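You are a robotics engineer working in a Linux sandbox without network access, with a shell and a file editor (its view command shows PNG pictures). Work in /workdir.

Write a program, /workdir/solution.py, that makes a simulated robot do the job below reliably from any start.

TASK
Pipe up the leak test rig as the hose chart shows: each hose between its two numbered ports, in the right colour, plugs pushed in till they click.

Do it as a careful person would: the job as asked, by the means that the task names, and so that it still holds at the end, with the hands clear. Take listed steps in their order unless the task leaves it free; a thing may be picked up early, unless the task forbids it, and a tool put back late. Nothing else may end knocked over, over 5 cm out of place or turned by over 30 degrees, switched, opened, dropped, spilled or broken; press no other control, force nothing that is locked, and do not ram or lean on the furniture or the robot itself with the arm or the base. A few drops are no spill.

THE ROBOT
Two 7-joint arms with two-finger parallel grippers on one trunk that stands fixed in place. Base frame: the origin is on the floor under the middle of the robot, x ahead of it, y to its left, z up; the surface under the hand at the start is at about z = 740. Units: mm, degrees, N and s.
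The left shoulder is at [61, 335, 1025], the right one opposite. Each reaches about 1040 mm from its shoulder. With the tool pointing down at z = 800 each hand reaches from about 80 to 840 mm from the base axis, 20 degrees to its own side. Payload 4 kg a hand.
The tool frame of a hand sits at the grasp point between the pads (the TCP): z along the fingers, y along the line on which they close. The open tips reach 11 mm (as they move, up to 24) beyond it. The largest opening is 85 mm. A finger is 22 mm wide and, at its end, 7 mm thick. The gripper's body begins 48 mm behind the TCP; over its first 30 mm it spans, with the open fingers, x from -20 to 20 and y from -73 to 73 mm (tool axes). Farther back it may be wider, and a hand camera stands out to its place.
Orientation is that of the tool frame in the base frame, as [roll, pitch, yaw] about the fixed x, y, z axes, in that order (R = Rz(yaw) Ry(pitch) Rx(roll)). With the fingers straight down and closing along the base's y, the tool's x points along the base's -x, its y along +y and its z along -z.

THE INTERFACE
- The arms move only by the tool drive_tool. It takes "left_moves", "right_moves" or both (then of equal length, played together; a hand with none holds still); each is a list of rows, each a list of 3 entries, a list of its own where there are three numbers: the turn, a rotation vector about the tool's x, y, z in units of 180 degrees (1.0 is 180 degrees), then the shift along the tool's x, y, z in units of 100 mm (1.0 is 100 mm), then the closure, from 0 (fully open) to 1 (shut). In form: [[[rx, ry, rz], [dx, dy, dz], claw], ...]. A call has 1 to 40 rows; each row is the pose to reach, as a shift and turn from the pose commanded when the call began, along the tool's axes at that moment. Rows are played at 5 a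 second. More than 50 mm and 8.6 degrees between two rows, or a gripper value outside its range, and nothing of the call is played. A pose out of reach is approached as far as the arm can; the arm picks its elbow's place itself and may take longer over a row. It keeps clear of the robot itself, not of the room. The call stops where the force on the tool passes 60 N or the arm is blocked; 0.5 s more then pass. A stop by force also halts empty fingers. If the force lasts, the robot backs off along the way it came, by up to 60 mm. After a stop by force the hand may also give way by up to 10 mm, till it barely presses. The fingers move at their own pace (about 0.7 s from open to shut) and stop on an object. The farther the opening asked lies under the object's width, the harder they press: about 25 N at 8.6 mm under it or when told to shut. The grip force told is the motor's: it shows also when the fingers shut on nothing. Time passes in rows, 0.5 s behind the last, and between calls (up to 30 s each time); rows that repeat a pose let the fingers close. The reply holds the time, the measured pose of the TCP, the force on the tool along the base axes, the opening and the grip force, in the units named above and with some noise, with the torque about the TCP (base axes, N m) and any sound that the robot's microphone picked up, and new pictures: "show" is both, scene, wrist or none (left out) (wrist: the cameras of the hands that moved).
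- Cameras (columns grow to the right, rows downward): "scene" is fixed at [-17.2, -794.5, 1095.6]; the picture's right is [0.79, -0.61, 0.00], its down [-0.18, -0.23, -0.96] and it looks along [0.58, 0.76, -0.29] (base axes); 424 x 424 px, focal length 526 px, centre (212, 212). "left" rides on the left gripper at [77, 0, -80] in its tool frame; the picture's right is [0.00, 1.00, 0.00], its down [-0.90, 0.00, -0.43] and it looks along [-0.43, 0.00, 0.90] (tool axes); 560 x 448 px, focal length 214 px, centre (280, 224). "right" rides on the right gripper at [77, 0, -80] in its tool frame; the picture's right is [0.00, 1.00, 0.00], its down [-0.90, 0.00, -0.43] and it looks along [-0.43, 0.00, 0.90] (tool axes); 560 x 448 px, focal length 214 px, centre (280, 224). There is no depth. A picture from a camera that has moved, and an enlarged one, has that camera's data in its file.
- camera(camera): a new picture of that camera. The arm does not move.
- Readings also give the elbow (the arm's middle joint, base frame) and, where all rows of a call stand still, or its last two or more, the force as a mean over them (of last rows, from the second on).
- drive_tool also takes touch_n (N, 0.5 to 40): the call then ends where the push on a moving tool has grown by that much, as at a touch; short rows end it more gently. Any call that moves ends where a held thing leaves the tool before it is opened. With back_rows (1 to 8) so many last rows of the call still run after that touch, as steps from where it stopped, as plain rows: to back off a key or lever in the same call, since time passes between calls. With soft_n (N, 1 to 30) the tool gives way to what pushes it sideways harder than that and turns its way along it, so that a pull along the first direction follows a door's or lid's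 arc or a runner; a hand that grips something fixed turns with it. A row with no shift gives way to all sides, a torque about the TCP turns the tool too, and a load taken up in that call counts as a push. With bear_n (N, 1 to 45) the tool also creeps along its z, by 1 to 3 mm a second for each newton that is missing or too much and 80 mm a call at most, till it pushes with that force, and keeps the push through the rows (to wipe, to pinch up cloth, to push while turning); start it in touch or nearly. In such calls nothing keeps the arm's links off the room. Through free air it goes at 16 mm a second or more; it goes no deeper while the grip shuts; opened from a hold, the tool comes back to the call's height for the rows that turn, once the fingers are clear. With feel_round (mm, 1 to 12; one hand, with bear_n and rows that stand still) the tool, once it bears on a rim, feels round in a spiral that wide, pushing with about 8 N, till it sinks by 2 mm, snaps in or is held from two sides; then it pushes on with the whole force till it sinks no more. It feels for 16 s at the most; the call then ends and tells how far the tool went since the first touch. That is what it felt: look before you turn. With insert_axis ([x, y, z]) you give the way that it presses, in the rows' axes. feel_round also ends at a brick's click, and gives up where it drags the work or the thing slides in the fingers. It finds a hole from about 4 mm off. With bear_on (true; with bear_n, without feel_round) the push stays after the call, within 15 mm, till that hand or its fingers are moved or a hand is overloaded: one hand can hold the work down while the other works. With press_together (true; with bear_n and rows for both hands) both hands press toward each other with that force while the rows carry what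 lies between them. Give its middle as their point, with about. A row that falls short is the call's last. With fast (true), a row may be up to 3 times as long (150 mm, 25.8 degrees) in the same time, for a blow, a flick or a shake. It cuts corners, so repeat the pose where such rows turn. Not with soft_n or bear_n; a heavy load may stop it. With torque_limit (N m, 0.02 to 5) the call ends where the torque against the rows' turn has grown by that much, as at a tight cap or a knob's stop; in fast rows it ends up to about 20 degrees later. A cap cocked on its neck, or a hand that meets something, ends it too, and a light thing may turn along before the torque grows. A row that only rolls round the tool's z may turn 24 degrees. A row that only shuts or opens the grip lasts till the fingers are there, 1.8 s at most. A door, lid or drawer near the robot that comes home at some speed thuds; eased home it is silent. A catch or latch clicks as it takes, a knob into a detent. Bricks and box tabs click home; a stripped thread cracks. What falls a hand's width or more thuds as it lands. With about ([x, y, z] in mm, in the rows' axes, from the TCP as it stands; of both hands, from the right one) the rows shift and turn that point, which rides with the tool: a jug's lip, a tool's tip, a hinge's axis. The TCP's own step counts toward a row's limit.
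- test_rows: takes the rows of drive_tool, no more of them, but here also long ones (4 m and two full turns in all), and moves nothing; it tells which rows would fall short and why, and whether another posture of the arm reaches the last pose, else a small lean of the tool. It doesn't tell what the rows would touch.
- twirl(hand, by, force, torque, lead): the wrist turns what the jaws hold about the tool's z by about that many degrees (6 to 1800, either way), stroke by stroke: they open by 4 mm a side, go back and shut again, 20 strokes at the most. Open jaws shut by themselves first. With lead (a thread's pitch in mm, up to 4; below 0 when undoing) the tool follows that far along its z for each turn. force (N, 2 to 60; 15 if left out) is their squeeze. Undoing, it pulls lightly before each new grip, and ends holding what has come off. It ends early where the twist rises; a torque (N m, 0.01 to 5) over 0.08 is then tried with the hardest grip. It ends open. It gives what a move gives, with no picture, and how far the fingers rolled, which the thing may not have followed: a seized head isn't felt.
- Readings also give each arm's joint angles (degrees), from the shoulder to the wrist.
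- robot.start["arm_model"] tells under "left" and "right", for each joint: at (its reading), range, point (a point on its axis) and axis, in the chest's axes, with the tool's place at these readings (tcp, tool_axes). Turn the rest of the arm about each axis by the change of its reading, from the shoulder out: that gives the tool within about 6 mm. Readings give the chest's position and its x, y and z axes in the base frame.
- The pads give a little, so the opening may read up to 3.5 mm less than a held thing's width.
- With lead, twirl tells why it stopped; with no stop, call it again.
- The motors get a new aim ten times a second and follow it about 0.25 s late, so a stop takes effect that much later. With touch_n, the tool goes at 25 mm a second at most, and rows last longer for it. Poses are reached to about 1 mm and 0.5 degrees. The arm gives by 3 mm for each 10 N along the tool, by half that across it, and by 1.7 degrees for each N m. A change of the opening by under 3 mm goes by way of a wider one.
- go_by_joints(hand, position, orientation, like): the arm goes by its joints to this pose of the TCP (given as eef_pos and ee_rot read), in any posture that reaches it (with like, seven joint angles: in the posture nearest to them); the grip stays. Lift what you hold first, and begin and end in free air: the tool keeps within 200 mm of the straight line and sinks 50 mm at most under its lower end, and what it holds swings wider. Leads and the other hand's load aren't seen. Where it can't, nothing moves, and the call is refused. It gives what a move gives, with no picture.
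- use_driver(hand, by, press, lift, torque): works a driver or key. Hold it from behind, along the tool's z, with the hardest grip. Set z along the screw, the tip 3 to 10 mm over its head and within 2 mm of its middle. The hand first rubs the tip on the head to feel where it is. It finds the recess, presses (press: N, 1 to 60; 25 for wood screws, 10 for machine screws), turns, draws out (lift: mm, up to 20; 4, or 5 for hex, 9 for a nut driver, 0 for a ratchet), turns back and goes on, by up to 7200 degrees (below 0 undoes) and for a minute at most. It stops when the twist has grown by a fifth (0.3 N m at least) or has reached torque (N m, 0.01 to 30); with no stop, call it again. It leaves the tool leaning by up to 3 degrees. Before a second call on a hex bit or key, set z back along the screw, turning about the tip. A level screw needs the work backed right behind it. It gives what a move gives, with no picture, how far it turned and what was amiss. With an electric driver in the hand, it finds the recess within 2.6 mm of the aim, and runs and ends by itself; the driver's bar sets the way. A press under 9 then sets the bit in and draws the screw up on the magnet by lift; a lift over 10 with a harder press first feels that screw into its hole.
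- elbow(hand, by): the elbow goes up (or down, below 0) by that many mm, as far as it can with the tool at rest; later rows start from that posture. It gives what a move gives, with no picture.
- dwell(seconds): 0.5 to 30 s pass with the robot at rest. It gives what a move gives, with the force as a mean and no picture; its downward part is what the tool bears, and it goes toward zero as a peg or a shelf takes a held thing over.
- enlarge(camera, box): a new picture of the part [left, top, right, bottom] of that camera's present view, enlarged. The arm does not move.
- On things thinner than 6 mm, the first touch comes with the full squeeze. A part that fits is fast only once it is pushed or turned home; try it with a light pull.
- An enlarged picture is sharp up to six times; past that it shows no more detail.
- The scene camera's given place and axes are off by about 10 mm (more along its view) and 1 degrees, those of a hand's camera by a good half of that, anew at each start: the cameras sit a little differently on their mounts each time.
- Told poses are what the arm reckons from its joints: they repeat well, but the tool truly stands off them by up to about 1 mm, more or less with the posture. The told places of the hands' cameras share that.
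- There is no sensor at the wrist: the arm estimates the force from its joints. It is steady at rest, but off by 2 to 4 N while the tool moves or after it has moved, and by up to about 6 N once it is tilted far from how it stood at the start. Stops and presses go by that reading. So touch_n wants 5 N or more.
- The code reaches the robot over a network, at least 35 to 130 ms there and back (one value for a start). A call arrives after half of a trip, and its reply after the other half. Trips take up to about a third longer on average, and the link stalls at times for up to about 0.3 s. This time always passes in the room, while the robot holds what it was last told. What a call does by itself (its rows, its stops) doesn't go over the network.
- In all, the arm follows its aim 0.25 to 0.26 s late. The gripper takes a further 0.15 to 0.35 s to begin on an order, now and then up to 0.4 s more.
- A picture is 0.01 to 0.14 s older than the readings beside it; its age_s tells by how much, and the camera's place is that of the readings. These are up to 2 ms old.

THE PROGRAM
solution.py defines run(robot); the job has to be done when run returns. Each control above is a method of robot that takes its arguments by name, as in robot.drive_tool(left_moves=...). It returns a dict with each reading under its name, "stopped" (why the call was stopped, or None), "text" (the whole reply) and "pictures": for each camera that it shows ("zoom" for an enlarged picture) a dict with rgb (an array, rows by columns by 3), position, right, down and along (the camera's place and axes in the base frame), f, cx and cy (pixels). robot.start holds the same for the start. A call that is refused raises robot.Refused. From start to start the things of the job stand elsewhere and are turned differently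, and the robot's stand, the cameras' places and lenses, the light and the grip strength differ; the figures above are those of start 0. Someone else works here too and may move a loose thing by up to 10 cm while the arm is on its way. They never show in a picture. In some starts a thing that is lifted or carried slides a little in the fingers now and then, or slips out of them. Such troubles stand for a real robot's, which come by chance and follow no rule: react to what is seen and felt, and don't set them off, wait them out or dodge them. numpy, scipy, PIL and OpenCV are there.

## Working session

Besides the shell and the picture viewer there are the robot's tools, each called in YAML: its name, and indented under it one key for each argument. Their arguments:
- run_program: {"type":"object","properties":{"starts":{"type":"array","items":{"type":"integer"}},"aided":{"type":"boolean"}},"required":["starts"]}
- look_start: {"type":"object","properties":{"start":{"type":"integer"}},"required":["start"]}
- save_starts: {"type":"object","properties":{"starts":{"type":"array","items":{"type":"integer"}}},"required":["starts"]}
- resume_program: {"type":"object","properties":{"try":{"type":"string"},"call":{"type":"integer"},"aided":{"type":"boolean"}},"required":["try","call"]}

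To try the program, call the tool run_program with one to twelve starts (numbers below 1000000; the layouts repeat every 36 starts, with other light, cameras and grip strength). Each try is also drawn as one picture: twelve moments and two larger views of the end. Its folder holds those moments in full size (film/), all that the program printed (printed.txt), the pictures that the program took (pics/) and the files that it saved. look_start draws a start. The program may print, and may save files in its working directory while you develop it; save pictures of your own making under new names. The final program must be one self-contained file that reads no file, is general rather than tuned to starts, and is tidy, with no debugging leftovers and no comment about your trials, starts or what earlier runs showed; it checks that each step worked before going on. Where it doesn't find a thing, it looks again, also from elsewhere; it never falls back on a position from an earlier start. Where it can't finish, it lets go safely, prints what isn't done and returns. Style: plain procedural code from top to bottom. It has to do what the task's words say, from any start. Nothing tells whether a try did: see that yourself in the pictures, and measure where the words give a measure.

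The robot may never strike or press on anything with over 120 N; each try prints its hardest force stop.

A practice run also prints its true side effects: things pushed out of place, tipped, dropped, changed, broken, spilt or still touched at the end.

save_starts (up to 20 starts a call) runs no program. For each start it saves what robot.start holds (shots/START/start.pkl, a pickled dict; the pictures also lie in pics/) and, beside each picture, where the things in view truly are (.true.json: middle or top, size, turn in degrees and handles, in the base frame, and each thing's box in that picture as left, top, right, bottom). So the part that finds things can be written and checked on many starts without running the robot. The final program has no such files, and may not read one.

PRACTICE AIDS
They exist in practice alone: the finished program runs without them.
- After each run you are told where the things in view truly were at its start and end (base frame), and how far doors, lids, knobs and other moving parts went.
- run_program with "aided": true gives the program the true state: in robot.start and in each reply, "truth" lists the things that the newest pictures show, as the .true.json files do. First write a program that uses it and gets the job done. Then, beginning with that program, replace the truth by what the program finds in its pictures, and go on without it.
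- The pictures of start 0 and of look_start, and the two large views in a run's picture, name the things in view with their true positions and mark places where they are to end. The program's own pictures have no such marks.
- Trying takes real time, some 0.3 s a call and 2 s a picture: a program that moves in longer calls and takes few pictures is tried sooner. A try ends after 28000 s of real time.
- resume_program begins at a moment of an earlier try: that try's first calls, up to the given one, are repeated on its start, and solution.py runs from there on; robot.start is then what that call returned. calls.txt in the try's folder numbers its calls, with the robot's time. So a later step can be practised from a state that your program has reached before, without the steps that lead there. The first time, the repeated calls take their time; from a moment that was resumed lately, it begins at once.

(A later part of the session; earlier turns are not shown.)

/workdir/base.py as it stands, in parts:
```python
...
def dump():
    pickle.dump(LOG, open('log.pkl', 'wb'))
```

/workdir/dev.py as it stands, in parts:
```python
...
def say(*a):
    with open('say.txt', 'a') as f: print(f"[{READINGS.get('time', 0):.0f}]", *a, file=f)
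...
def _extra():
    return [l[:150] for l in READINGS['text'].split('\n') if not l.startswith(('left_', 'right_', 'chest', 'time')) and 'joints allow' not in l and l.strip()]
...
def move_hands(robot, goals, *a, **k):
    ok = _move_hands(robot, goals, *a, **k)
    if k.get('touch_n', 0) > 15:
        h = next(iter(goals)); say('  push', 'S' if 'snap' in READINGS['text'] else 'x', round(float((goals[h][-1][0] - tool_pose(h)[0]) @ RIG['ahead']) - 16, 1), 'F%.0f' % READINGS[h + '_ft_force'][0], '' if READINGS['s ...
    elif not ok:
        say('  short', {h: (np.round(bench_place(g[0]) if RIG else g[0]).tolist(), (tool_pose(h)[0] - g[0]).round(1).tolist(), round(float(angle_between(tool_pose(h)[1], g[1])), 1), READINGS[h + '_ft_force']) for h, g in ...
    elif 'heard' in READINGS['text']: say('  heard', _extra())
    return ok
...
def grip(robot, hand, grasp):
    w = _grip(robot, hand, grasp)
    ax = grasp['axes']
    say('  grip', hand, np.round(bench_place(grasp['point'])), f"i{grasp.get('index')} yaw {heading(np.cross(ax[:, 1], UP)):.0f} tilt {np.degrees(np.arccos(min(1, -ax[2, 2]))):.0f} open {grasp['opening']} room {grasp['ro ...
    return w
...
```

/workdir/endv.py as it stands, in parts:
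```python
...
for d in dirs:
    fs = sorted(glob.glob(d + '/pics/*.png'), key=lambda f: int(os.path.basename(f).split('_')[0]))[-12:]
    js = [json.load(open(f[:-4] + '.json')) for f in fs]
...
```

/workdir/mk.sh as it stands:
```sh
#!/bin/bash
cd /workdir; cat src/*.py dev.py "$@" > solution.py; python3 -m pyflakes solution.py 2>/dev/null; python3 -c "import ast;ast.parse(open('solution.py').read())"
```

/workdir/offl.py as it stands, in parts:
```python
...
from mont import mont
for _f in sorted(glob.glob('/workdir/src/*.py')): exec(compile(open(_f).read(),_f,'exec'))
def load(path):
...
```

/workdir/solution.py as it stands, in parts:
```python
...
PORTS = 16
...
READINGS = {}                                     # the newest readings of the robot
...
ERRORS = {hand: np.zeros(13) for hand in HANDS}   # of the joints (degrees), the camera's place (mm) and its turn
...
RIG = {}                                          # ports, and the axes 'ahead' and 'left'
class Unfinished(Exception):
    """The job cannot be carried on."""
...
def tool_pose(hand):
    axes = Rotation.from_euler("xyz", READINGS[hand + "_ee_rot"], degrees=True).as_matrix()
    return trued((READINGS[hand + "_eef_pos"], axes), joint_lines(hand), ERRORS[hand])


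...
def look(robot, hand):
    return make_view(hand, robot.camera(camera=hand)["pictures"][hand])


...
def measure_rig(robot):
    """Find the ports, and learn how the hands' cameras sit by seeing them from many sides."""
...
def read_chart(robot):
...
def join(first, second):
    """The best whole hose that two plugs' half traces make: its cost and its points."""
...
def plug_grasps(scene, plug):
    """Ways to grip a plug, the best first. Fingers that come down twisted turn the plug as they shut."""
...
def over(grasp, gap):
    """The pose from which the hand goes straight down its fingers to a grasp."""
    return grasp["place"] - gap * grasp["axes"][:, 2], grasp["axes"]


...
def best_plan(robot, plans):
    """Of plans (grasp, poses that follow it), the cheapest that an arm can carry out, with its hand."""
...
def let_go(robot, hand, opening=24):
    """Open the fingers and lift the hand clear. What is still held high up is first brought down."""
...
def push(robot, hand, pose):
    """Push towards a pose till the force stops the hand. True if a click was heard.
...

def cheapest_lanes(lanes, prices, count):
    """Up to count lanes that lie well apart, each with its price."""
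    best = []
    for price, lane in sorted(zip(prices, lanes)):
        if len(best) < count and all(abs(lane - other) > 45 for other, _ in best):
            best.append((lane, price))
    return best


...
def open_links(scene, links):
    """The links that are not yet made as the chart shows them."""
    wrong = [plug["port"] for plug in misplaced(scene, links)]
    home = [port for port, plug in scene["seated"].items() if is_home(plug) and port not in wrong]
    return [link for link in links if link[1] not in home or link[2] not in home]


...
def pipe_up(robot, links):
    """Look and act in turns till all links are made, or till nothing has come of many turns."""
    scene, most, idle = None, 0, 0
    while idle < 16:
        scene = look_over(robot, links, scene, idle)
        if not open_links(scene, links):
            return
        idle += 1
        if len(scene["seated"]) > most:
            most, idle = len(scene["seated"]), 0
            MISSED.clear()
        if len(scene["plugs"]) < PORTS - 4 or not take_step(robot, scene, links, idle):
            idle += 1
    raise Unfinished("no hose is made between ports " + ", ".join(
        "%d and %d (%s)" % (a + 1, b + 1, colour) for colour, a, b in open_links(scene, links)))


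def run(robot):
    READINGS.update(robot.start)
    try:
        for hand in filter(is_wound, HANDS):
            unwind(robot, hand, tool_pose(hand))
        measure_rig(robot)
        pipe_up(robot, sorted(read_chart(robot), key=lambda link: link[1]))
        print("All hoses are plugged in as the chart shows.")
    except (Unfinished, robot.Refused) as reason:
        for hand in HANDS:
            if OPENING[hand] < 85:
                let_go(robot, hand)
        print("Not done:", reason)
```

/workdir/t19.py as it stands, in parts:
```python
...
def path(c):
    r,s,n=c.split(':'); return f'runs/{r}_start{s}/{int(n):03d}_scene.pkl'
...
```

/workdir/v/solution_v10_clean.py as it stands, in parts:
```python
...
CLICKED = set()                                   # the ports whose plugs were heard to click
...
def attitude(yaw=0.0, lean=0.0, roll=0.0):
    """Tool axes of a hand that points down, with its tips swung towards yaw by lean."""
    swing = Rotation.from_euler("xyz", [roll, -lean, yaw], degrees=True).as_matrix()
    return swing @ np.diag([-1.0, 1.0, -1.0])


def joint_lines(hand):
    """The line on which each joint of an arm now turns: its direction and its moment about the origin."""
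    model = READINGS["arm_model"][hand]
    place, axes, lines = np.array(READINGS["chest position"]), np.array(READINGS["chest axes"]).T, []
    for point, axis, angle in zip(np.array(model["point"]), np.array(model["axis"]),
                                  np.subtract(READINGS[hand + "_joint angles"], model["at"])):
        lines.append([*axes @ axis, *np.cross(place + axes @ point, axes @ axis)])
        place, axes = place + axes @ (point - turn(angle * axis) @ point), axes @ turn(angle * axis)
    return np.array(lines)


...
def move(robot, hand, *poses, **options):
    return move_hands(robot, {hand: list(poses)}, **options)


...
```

```bash
cd /workdir; cat > ser.py <<'EOF'
import sys, glob, json, os, numpy as np, cv2
d, face, y0, y1, cy, n0 = sys.argv[1], *map(float, sys.argv[2:7])
fs = sorted(glob.glob(d + '/pics/*.png'), key=lambda f: int(os.path.basename(f).split('_')[0]))
ims = []; last = -99
for f in fs:
    n = int(os.path.basename(f).split('_')[0]); j = json.load(open(f[:-4] + '.json'))
    if n < n0 or j['f'] > 300: continue
    p = np.array(j['position'])
    if not (abs(p[0] - (face - 145)) < 25 and abs(p[1] - cy) < 45 and abs(p[2] - 990) < 25 and abs(j['right'][1]) > .99): continue
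    k = 1.5
    x, y = np.mgrid[face + 15:face - 215:-1 / k, y1:y0:-1 / k]
    pts = np.stack([x, y, np.full_like(x, 772)], -1) - p
    z = pts @ np.array(j['along'])
    u = (pts @ np.array(j['right'])) / z * j['f'] + j['cx'] - .5; v = (pts @ np.array(j['down'])) / z * j['f'] + j['cy'] - .5
    im = cv2.remap(cv2.imread(f), u.astype('f4'), v.astype('f4'), cv2.INTER_CUBIC)
    cv2.putText(im, os.path.basename(f)[:-4], (3, im.shape[0] - 6), 0, 0.55, (255, 255, 255), 2); ims.append(im)
print(len(ims)); ims = ims[:12]
c = max(1, min(len(ims), 1560 // ims[0].shape[1]))
while len(ims) % c: ims.append(np.zeros_like(ims[0]))
cv2.imwrite('v/m.png', np.vstack([np.hstack(ims[r:r + c]) for r in range(0, len(ims), c)]))
EOF
cat runs/034_start805450/pics/11{00,03,06,09}_left.json | cut -c1-200; echo; ls runs/034_start805450/pics | grep zoom.png | sort -n | tr '\n' ' '; python3 ser.py runs/034_start805450 693 -380 -40 -120 700
```

```text
{"position": [528.6, 80.0, 992.3], "right": [0.003, 1.0, -0.0039], "down": [0.8157, -0.0002, 0.5784], "along": [0.5784, -0.0049, -0.8157], "f": 214.2, "cx": 280.0, "cy": 224.0, "age_s": 0.12}{"positio

044_zoom.png 228_zoom.png 262_zoom.png 298_zoom.png 332_zoom.png 368_zoom.png 402_zoom.png 473_zoom.png 505_zoom.png 541_zoom.png 574_zoom.png 609_zoom.png 642_zoom.png 677_zoom.png 679_zoom.png 712_zoom.png 747_zoom.png 831_zoom.png 947_zoom.png 979_zoom.png 1086_zoom.png 13
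```

View /workdir/v/m.png

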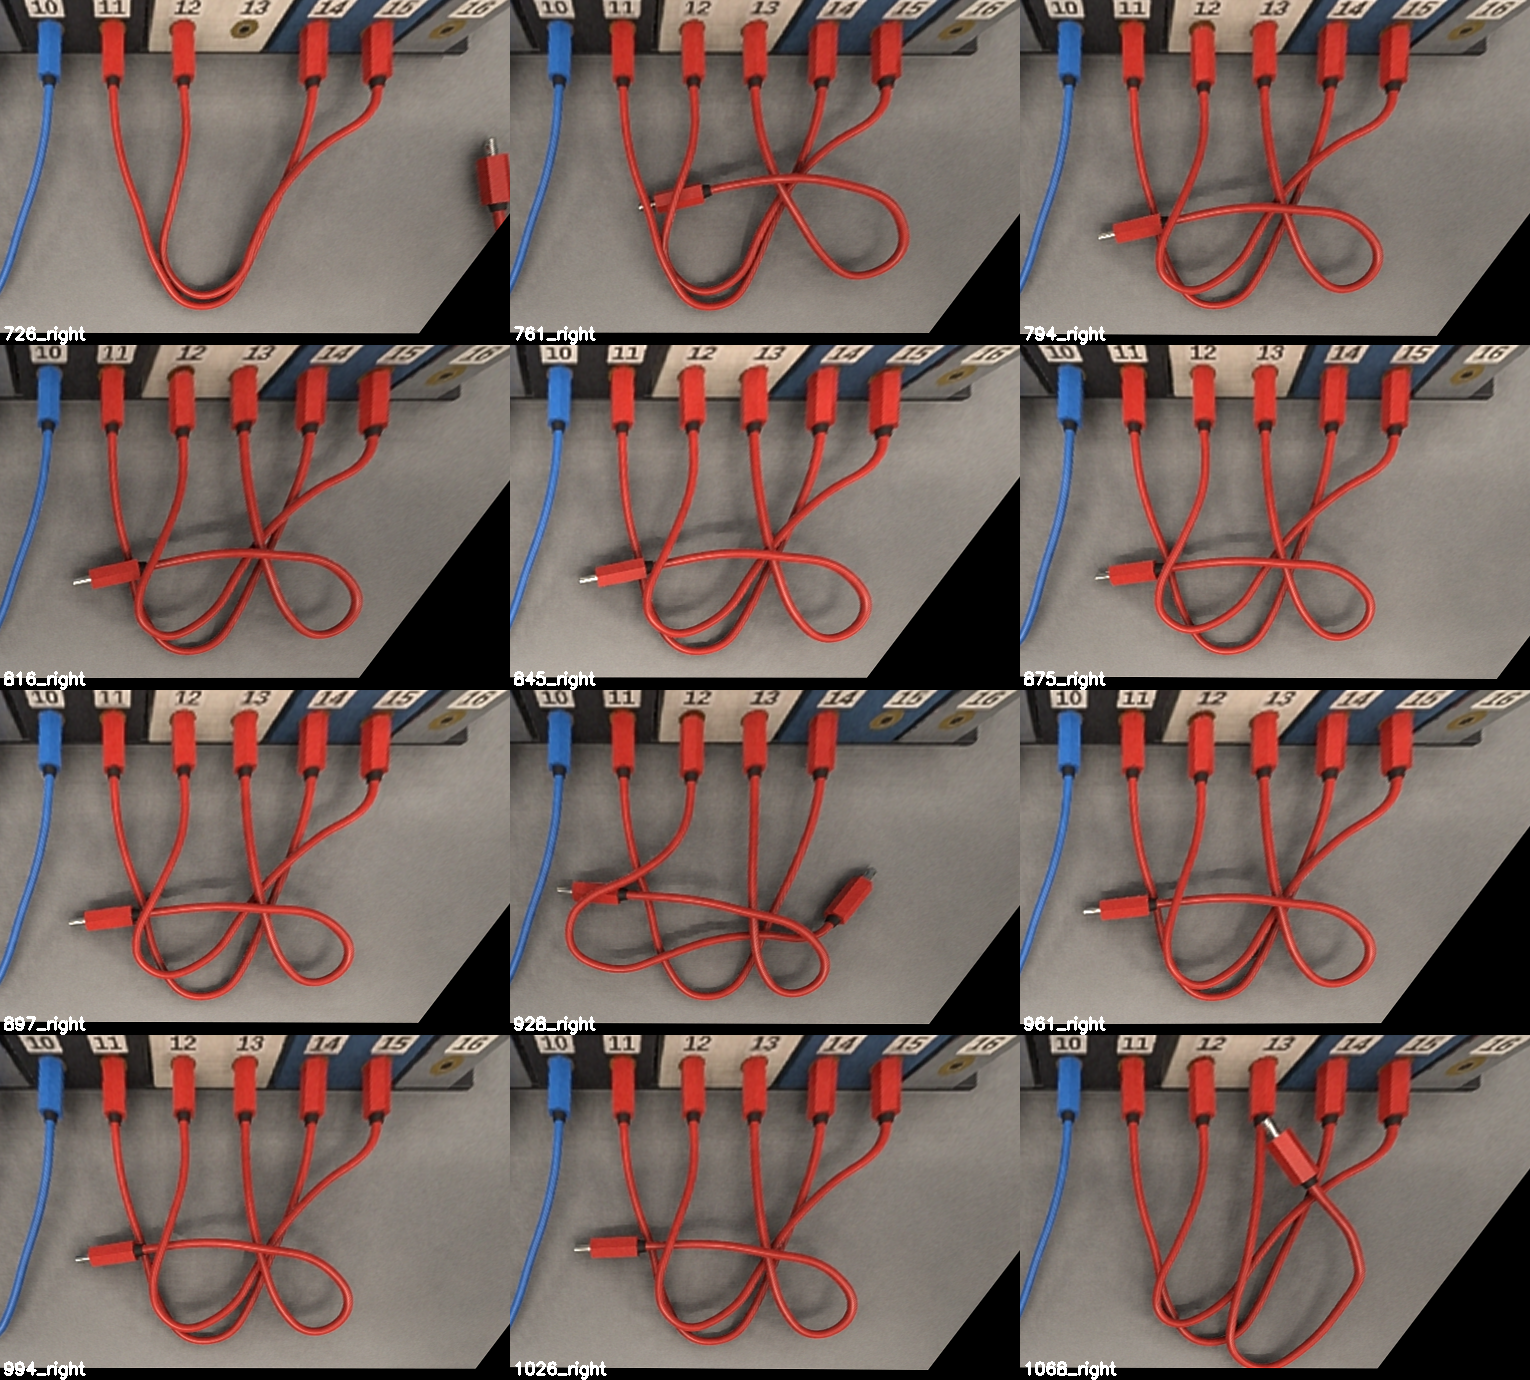

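```bash
cd /workdir; ls src; python3 - <<'EOF'
import glob
def sub(old, new):
    hits=[f for f in glob.glob('src/*.py') if old in open(f).read()]
    assert len(hits)==1,(old,hits)
    s=open(hits[0]).read(); assert s.count(old)==1
    open(hits[0],'w').write(s.replace(old,new))

sub('''def cheapest_lanes(''','''def press_home(robot, scene, plug):
    """Grip a fitted plug squarely and push it. True if it stands against its stop."""
    square = [grasp for grasp in plug_grasps(scene, plug) if abs(grasp["axes"][:, 1] @ plug["nose"]) < 0.1]
    plan = best_plan(robot, [(grasp, [over(grasp, 0)]) for grasp in square])
    if plan is None:
        return False
    hand, grasp, _ = plan
    firm = grip(robot, hand, grasp)
    if firm:
        place, axes = tool_pose(hand)
        push(robot, hand, (place + 12 * RIG["ahead"], axes))
        firm = (tool_pose(hand)[0] - place) @ RIG["ahead"] < 5
    let_go(robot, hand)
    return firm


def cheapest_lanes(''')
sub('''    """Look and act in turns till all links are made, or till nothing has come of many turns."""
''','''    """Look and act in turns till all links are made, or till nothing has come of many turns.
    Gives the finished scene."""
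''')
sub('''        if not open_links(scene, links):
            return
''','''        if not open_links(scene, links):
            return scene
''')
sub('''def run(robot):
''','''def press_all_home(robot, scene, links):
    """A tug on a fitted hose eases its plugs out by less than shows, so each gets a last push, and then a look."""
    ports = range(PORTS)
    for _ in range(3):
        ports = [port for port in ports if not press_home(robot, scene, scene["seated"][port])]
        scene = pipe_up(robot, links)
        if not ports:
            return
    raise Unfinished("all plugs have clicked, but no last push was given at port "
                     + ", ".join(str(port + 1) for port in ports))


def run(robot):
''')
sub('''        pipe_up(robot, sorted(read_chart(robot), key=lambda link: link[1]))
''','''        links = sorted(read_chart(robot), key=lambda link: link[1])
        press_all_home(robot, pipe_up(robot, links), links)
''')
EOF
cat > xc.py <<'EOF'


def run(robot):
    import pickle
    READINGS.update(robot.start)
    measure_rig(robot)
    pickle.dump(dict(ERRORS=ERRORS, RIG=RIG, arm_model=READINGS['arm_model'], links=sorted(read_chart(robot), key=lambda link: link[1])), open('cal.pkl', 'wb'))
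EOF
cat src/*.py xc.py > solution.py; sed -n 60,200p dev.py
```

```text
00_head.py
10_motion.py
20_camera.py
30_rig.py
40_chart.py
50_survey.py
52_plugs.py
54_hoses.py
56_scene.py
60_grasps.py
70_handling.py
80_steps.py
90_job.py
def in_reach(robot, hand, poses):
    class R:
        Refused = robot.Refused
        def test_rows(self, **k):
            try: r = robot.test_rows(**k)
            except robot.Refused as e:
                say('   refused', str(e)[:200]); raise
            if 'short' in r['text']: say('   noreach', hand, f"yaw {heading(np.cross(poses[0][1][:, 1], UP)):.0f}", r['text'][:150].replace('\n', ' '))
            return r
    return _in_reach(R(), hand, poses)
def _wrap(name, tell):
    f = globals()[name]
    def g(robot, *a):
        say(name.upper(), tell(*a)); r = f(robot, *a)
        if not r: say('  ->', name, r)
        return r
    globals()[name] = g
_hs = lambda h: ' '.join(pl(p) for p in h['plugs'])
_wrap('plug_in', lambda sc, p, port, landing=None: f"{pl(p)} -> {port + 1}")
_wrap('unplug', lambda sc, p: pl(p))
_wrap('park', lambda sc, h, b: _hs(h))
_wrap('lay_out', lambda sc, h, *a: _hs(h) + ' ' + str(np.round(a).tolist()))
_wrap('lay_open', lambda sc, h, p: pl(p))
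_row_in = row_in
def row_in(views, rows):
    ports = _row_in(views, rows)
    keep('cal', views, rows=rows); say('CAL', len(ports), ports.mean(0), *[np.round(ERRORS[h], 2).tolist() for h in HANDS])
    return ports
_unwind = unwind
def unwind(robot, hand, pose):
    a = np.round(READINGS[hand + '_joint angles']).tolist(); _unwind(robot, hand, pose)
    say('  UNWIND', hand, a, '->', np.round(READINGS[hand + '_joint angles']).tolist(), has_arrived(hand, pose), _extra())
_carry = carry
def carry(robot, plan):
    ok = _carry(robot, plan)
    if ok and plan[1].get('index'): say('  to', np.round(bench_place(plan[2][-1][0])))
    if not ok: say('  CARRY FAILED', READINGS[plan[0] + '_grip_width'], _extra())
    return ok
def snap(robot, name, box=None):
    r = robot.enlarge(camera='scene', box=box)['pictures']['zoom'] if box else robot.camera(camera='scene')['pictures']['scene']
    _N[0] += 1
    cv2.imwrite('%03d_%s.png' % (_N[0], name), np.asarray(r['rgb'])[..., ::-1])
_plugs_are_inboard = plugs_are_inboard
def plugs_are_inboard(robot, hand, scene, hose):
    global look
    real = look; got = []
    look = lambda r, h: (got.append(real(r, h)), got[0])[1]
    ok = _plugs_are_inboard(robot, hand, scene, hose)
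    look = real
    say('  trail', ok, keep('trail', got, scene={k: v for k, v in scene.items() if k != 'views'}, k=[h is hose for h in scene['hoses']].index(True)))
    return ok
```

run_program:
  starts: [805450]

```text
start 805450: the program ran to its end; ended at 38 s after 39 calls; force stops 0; side effects: none; picture: runs/037_start805450/film.png
truly, at the start (base frame, mm): yellow hose middle [469.0, 379.0, 744.0]; yellow hose plug middle [583.0, 371.0, 748.0], turned -106.0 degrees; yellow hose plug middle [570.0, 326.0, 748.0], turned -106.0 degrees; yellow hose middle [499.0, 197.0, 746.0]; yellow hose plug middle [596.0, 141.0, 748.0], turned -130.0 degrees; yellow hose plug middle [585.0, 125.0, 748.0], turned -120.0 degrees; blue hose middle [509.0, 242.0, 746.0]; blue hose plug middle [616.0, 270.0, 748.0], turned -86.0 degrees; blue hose plug middle [621.0, 244.0, 748.0], turned -79.0 degrees; blue hose middle [467.0, 52.0, 744.0]; blue hose plug middle [578.0, 77.0, 748.0], turned -89.0 degrees; blue hose plug middle [579.0, 31.0, 748.0], turned -89.0 degrees; blue hose middle [447.0, -126.0, 744.0]; blue hose plug middle [560.0, -134.0, 748.0], turned -106.0 degrees; blue hose plug middle [548.0, -178.0, 748.0], turned -105.0 degrees; red hose middle [530.0, -100.0, 744.0]
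truly, at the end (base frame, mm): yellow hose middle [469.0, 379.0, 744.0]; yellow hose plug middle [583.0, 371.0, 748.0], turned -106.0 degrees; yellow hose plug middle [570.0, 326.0, 748.0], turned -106.0 degrees; yellow hose middle [499.0, 197.0, 746.0]; yellow hose plug middle [596.0, 141.0, 748.0], turned -130.0 degrees; yellow hose plug middle [585.0, 125.0, 748.0], turned -120.0 degrees; blue hose middle [509.0, 242.0, 746.0]; blue hose plug middle [616.0, 270.0, 748.0], turned -86.0 degrees; blue hose plug middle [621.0, 244.0, 748.0], turned -79.0 degrees; blue hose middle [467.0, 52.0, 744.0]; blue hose plug middle [578.0, 77.0, 748.0], turned -89.0 degrees; blue hose plug middle [579.0, 31.0, 748.0], turned -89.0 degrees; blue hose middle [447.0, -126.0, 744.0]; blue hose plug middle [560.0, -134.0, 748.0], turned -106.0 degrees; blue hose plug middle [548.0, -178.0, 748.0], turned -105.0 degrees; red hose middle [530.0, -100.0, 744.0]
```

```bash
cd /workdir; cat >> dev.py <<'EOF'
_press_home = press_home
def press_home(robot, scene, plug):
    global push
    real = push
    def logged(robot, hand, pose):
        a = tool_pose(hand)[0]; r = real(robot, hand, pose)
        say('PRESS', plug['port'] + 1, hand, 'travel %.1f' % ((tool_pose(hand)[0] - a) @ RIG['ahead']), 'out %.1f' % plug['out'], READINGS[hand + '_ft_force'], _extra()); return r
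    push = logged
    ok = _press_home(robot, scene, plug)
    push = real
    if not ok: say('  PRESS FAILED', plug['port'] + 1)
    return ok
EOF
cat > xq.py <<'EOF'


def run(robot):
    d = _pickle.load(open('/workdir/runs/037_start805450/cal.pkl', 'rb'))
    READINGS['arm_model'] = d['arm_model']; READINGS.update(robot.start)
    ERRORS.update(d['ERRORS']); RIG.update(d['RIG']); CLICKED.update(range(16))
    press_all_home(robot, pipe_up(robot, d['links']), d['links'])
    move_hands(robot, {'left': [(np.array([350., 450, 1150]), attitude(70, 60))], 'right': [(np.array([520., -200, 960]), attitude())]})
    robot.camera(camera='left'); robot.enlarge(camera='scene', box=[0, 0, 70, 70])
    move(robot, 'right', (np.array([660., -285, 850]), attitude(0, 15)), rest=1)
    t = robot.camera(camera='right')['truth']; t = t['things'] if isinstance(t, dict) and 'things' in t else t
    if isinstance(t, dict): t = sum((x['things'] if isinstance(x, dict) else x for x in t.values()), [])
    print([x['centre'] for x in t if x['name'].endswith('plug')])
EOF
./mk.sh xq.py; ls runs/037_start805450
```

```text
cal.pkl
calls.txt
film
film.png
pics
printed.txt
solution.py
```

resume_program:
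  try: "034_start805450"
  call: 1051
  aided: true

```text
start 805450: the program ran to its end; ended at 1576 s after 191 calls; force stops 0; side effects: none; picture: runs/038_start805450/film.png
truly, at the start (base frame, mm): yellow hose middle [469.0, 379.0, 744.0]; yellow hose plug middle [583.0, 371.0, 748.0], turned -106.0 degrees; yellow hose plug middle [570.0, 326.0, 748.0], turned -106.0 degrees; yellow hose middle [499.0, 197.0, 746.0]; yellow hose plug middle [596.0, 141.0, 748.0], turned -130.0 degrees; yellow hose plug middle [585.0, 125.0, 748.0], turned -120.0 degrees; blue hose middle [509.0, 242.0, 746.0]; blue hose plug middle [616.0, 270.0, 748.0], turned -86.0 degrees; blue hose plug middle [621.0, 244.0, 748.0], turned -79.0 degrees; blue hose middle [467.0, 52.0, 744.0]; blue hose plug middle [578.0, 77.0, 748.0], turned -89.0 degrees; blue hose plug middle [579.0, 31.0, 748.0], turned -89.0 degrees; blue hose middle [447.0, -126.0, 744.0]; blue hose plug middle [560.0, -134.0, 748.0], turned -106.0 degrees; blue hose plug middle [548.0, -178.0, 748.0], turned -105.0 degrees; red hose middle [530.0, -100.0, 744.0]
truly, at the end (base frame, mm): yellow hose middle [570.0, 288.0, 757.0]; yellow hose plug middle [680.0, 332.0, 770.0], turned -90.0 degrees; yellow hose plug middle [680.0, 243.0, 770.0], turned -90.0 degrees; yellow hose middle [570.0, 246.0, 758.0]; yellow hose plug middle [680.0, 290.0, 770.0], turned -90.0 degrees; yellow hose plug middle [680.0, 201.0, 770.0], turned -90.0 degrees; blue hose middle [570.0, 67.0, 758.0]; blue hose plug middle [680.0, 112.0, 770.0], turned -89.0 degrees; blue hose plug middle [680.0, 23.0, 770.0], turned -89.0 degrees; blue hose middle [577.0, 70.0, 756.0]; blue hose plug middle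 [680.0, 159.0, 770.0], turned -88.0 degrees; blue hose plug middle [680.0, -18.0, 770.0], turned -91.0 degrees; blue hose middle [572.0, 1.0, 761.0]; blue hose plug middle [680.0, 65.0, 770.0], turned -89.0 degrees; blue hose plug middle [680.0, -65.0, 770.0], turned -91.0 degrees; red hose middle [584.0, -188.0, 762.0]
[[680.0, -65.0, 770.0], [680.0, -155.0, 770.0], [680.0, -285.0, 770.0], [680.0, -333.0, 770.0], [680.0, -197.0, 769.0], [680.0, -108.0, 770.0], [680.0, -243.0, 770.0]]
```

```bash
cd /workdir; cut -c1-230 runs/038_start805450/say.txt | grep -v "^\[[0-9]*\]       "
```

```text
[1340] 001_scene plugs 16 seated [1, 2, 3, 4, 5, 6, 7, 8, 9, 10, 11, 12, 13, 14, 15, 16] real 28 cpu 8
[1356]   grip left [ 20. 330.  31.] iNone yaw -0 tilt 16 open 26 room 6.5 price 0.0 -> True 14.0
[1357]   push x -4.4 F-2 
[1357] PRESS 1 left travel 0.4 out 1.2 [-1.8, -3.0, 3.0] ['stops so far: 2', "stopped in row 4 (left hand): the force on the tool changed by as much as was asked; the commanded pose now lies on the row's line, as far along as th"]
[1370]   grip left [ 21. 288.  31.] iNone yaw -1 tilt 17 open 26 room 7.1 price 0.0 -> True 14.0
[1372]   push x -4.4 F-3 
[1372] PRESS 2 left travel 0.4 out 1.9 [-2.7, 1.4, 2.8] ['stops so far: 2', "stopped in row 4 (left hand): the force on the tool changed by as much as was asked; the commanded pose now lies on the row's line, as far along as th"]
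[1382]   grip left [ 21. 242.  31.] iNone yaw -0 tilt 17 open 26 room 6.2 price 0.0 -> True 14.3
[1384]   push x -4.3 F-1 
[1384] PRESS 3 left travel 0.3 out 1.8 [-1.0, -0.6, 2.2] ['stops so far: 2', "stopped in row 4 (left hand): the force on the tool changed by as much as was asked; the commanded pose now lies on the row's line, as far along as th"]
[1395]   grip left [ 21. 200.  31.] iNone yaw -0 tilt 16 open 26 room 6.2 price 0.0 -> True 14.3
[1396]   push x -4.3 F-1 
[1396] PRESS 4 left travel 0.3 out 1.7 [-0.7, -1.5, 2.0] ['stops so far: 2', "stopped in row 4 (left hand): the force on the tool changed by as much as was asked; the commanded pose now lies on the row's line, as far along as th"]
[1409]   grip left [ 21. 157.  31.] iNone yaw 1 tilt 16 open 26 room 8.1 price 0.0 -> True 14.0
[1410]   push x -4.3 F-2 
[1410] PRESS 5 left travel 0.3 out 1.8 [-2.0, -1.3, 0.6] ['stops so far: 2', "stopped in row 4 (left hand): the force on the tool changed by as much as was asked; the commanded pose now lies on the row's line, as far along as th"]
[1422]   grip left [ 21. 111.  31.] iNone yaw 0 tilt 16 open 26 room 10.9 price 0.0 -> True 14.0
[1424]   push x -4.3 F-0 
[1424] PRESS 6 left travel 0.3 out 1.7 [-0.1, 1.3, 1.2] ['stops so far: 2', "stopped in row 4 (left hand): the force on the tool changed by as much as was asked; the commanded pose now lies on the row's line, as far along as th"]
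[1435]   grip left [21. 64. 31.] iNone yaw 0 tilt 16 open 26 room 5.9 price 0.0 -> True 14.0
[1437]   push x -4.3 F-1 
[1437] PRESS 7 left travel 0.3 out 1.9 [-0.9, 2.7, 1.4] ['stops so far: 2', "stopped in row 4 (left hand): the force on the tool changed by as much as was asked; the commanded pose now lies on the row's line, as far along as th"]
[1448]   grip left [21. 22. 31.] iNone yaw 0 tilt 15 open 26 room 6.0 price 0.0 -> True 14.3
[1450]   push x -4.3 F-1 
[1450] PRESS 8 left travel 0.3 out 2.1 [-1.0, -1.8, 0.8] ['stops so far: 2', "stopped in row 4 (left hand): the force on the tool changed by as much as was asked; the commanded pose now lies on the row's line, as far along as th"]
[1463]   grip right [ 21. -19.  30.] iNone yaw -2 tilt 16 open 26 room 4.9 price 0.0 -> True 14.3
[1464]   push x -4.3 F-3 
[1464] PRESS 9 right travel 0.3 out 1.8 [-3.2, -3.0, 1.1] ['stops so far: 2', "stopped in row 4 (right hand): the force on the tool changed by as much as was asked; the commanded pose now lies on the row's line, as far along as t"
[1475]   grip right [ 20. -66.  30.] iNone yaw -2 tilt 16 open 26 room 9.0 price 0.0 -> True 14.3
[1477]   push x -4.4 F-3 
[1477] PRESS 10 right travel 0.4 out 1.2 [-2.8, -0.8, 1.5] ['stops so far: 2', "stopped in row 4 (right hand): the force on the tool changed by as much as was asked; the commanded pose now lies on the row's line, as far along as t
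[1487]   grip right [  21. -110.   30.] iNone yaw 1 tilt 16 open 26 room 9.0 price 0.0 -> True 14.0
[1488]   push x -4.5 F-2 
[1488] PRESS 11 right travel 0.5 out 1.8 [-1.8, -0.1, 0.9] ['stops so far: 2', "stopped in row 4 (right hand): the force on the tool changed by as much as was asked; the commanded pose now lies on the row's line, as far along as t
[1498]   grip right [  23. -157.   30.] iNone yaw 3 tilt 16 open 26 room 6.0 price 0.0 -> True 14.8
[1500]   push x -5.9 F-18 nostop
[1500]   short {'right': ([35.0, -158.0, 51.0], [9.8, -0.4, -0.6], 1.0, [1.0, -1.5, -1.5])} ['stops so far: 2']
[1500] PRESS 12 right travel 1.6 out 3.6 [1.0, -1.5, -1.5] ['stops so far: 2']
[1512]   grip right [  19. -198.   30.] iNone yaw 1 tilt 19 open 26 room 4.3 price 0.0 -> True 14.3
[1513]   push x -4.4 F-2 
[1513] PRESS 13 right travel 0.4 out -0.2 [-2.1, -1.4, 3.9] ['stops so far: 2', "stopped in row 4 (right hand): the force on the tool changed by as much as was asked; the commanded pose now lies on the row's line, as far along as 
[1523]   grip right [  21. -244.   30.] iNone yaw -1 tilt 20 open 26 room 6.4 price 0.0 -> True 14.0
[1524]   push x -4.6 F-22 nostop
[1525]   short {'right': ([38.0, -245.0, 51.0], [11.0, -0.6, -1.5], 0.8, [0.1, -3.3, -2.3])} ['stops so far: 2']
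[1525] PRESS 14 right travel 0.2 out 1.6 [0.1, -3.3, -2.3] ['stops so far: 2']
[1535]   grip right [  17. -286.   30.] iNone yaw -3 tilt 16 open 26 room 6.4 price 0.0 -> True 14.3
[1536]   push x -5.7 F-18 nostop
[1537]   short {'right': ([31.0, -286.0, 51.0], [9.9, -0.1, -1.0], 1.0, [2.7, -0.3, 2.0])} ['stops so far: 2']
[1537] PRESS 15 right travel 1.3 out -1.7 [2.7, -0.3, 2.0] ['stops so far: 2']
[1547]   grip right [  20. -334.   30.] iNone yaw 1 tilt 16 open 26 room 14.0 price 0.0 -> True 14.0
[1549]   push x -4.3 F-2 
[1549] PRESS 16 right travel 0.3 out 1.4 [-1.5, -0.2, -0.2] ['stops so far: 2', "stopped in row 4 (right hand): the force on the tool changed by as much as was asked; the commanded pose now lies on the row's line, as far along as 
[1564] 002_scene plugs 16 seated [1, 2, 3, 4, 5, 6, 7, 8, 9, 10, 11, 12, 13, 14, 15, 16] real 362 cpu 19
```

```bash
cd /workdir; python3 - <<'EOF'
s=open('src/90_job.py').read()
s=s.replace('"""A tug on a fitted hose eases its plugs out by less than shows, so each gets a last push, and then a look."""','"""Give every plug a last push, since a tug on a fitted hose can ease it out unseen; then look again."""')
s=s.replace('''    raise Unfinished("all plugs have clicked, but no last push was given at port "
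''','''    raise Unfinished("the plugs in these ports have clicked but could not be given a last push: "
''')
open('src/90_job.py','w').write(s)
EOF
cat src/*.py > solution.py; cp -r src v/src_v11; cp solution.py v/solution_v11_clean.py; md5sum solution.py; awk 'length>120' solution.py; python3 -c "import solution"; diff v/solution_v10_clean.py solution.py
python3 - <<'EOF'
import random
random.seed(11)
old=[22,1,19,13,8,20,12,2,31,29,23,6]
rest=[k for k in range(36) if k not in old]; random.shuffle(rest)
for g in (rest[:12],rest[12:],old): print([36*random.randrange(100,27000)+k for k in g])
EOF
```

```text
713284d34ea64c7cee6cc19beffc82a3  solution.py
1303a1304,1319
> def press_home(robot, scene, plug):
>     """Grip a fitted plug squarely and push it. True if it stands against its stop."""
>     square = [grasp for grasp in plug_grasps(scene, plug) if abs(grasp["axes"][:, 1] @ plug["nose"]) < 0.1]
>     plan = best_plan(robot, [(grasp, [over(grasp, 0)]) for grasp in square])
>     if plan is None:
>         return False
>     hand, grasp, _ = plan
>     firm = grip(robot, hand, grasp)
>     if firm:
>         place, axes = tool_pose(hand)
>         push(robot, hand, (place + 12 * RIG["ahead"], axes))
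>         firm = (tool_pose(hand)[0] - place) @ RIG["ahead"] < 5
>     let_go(robot, hand)
>     return firm
> 
> 
1523c1539,1540
<     """Look and act in turns till all links are made, or till nothing has come of many turns."""
---
>     """Look and act in turns till all links are made, or till nothing has come of many turns.
>     Gives the finished scene."""
1528c1545
<             return
---
>             return scene
1538a1556,1567
> def press_all_home(robot, scene, links):
>     """Give every plug a last push, since a tug on a fitted hose can ease it out unseen; then look again."""
>     ports = range(PORTS)
>     for _ in range(3):
>         ports = [port for port in ports if not press_home(robot, scene, scene["seated"][port])]
>         scene = pipe_up(robot, links)
>         if not ports:
>             return
>     raise Unfinished("the plugs in these ports have clicked but could not be given a last push: "
>                      + ", ".join(str(port + 1) for port in ports))
> 
> 
1545c1574,1575
<         pipe_up(robot, sorted(read_chart(robot), key=lambda link: link[1]))
---
>         links = sorted(read_chart(robot), key=lambda link: link[1])
>         press_all_home(robot, pipe_up(robot, links), links)
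[738669, 21306, 626900, 78089, 73870, 45662, 227952, 288989, 710935, 39071, 921495, 550876]
[388494, 523275, 700720, 234025, 615969, 279226, 758944, 350594, 593169, 9035, 785079, 103848]
[543082, 776017, 331723, 483457, 653876, 101756, 838560, 303194, 375547, 897761, 274523, 608622]
```

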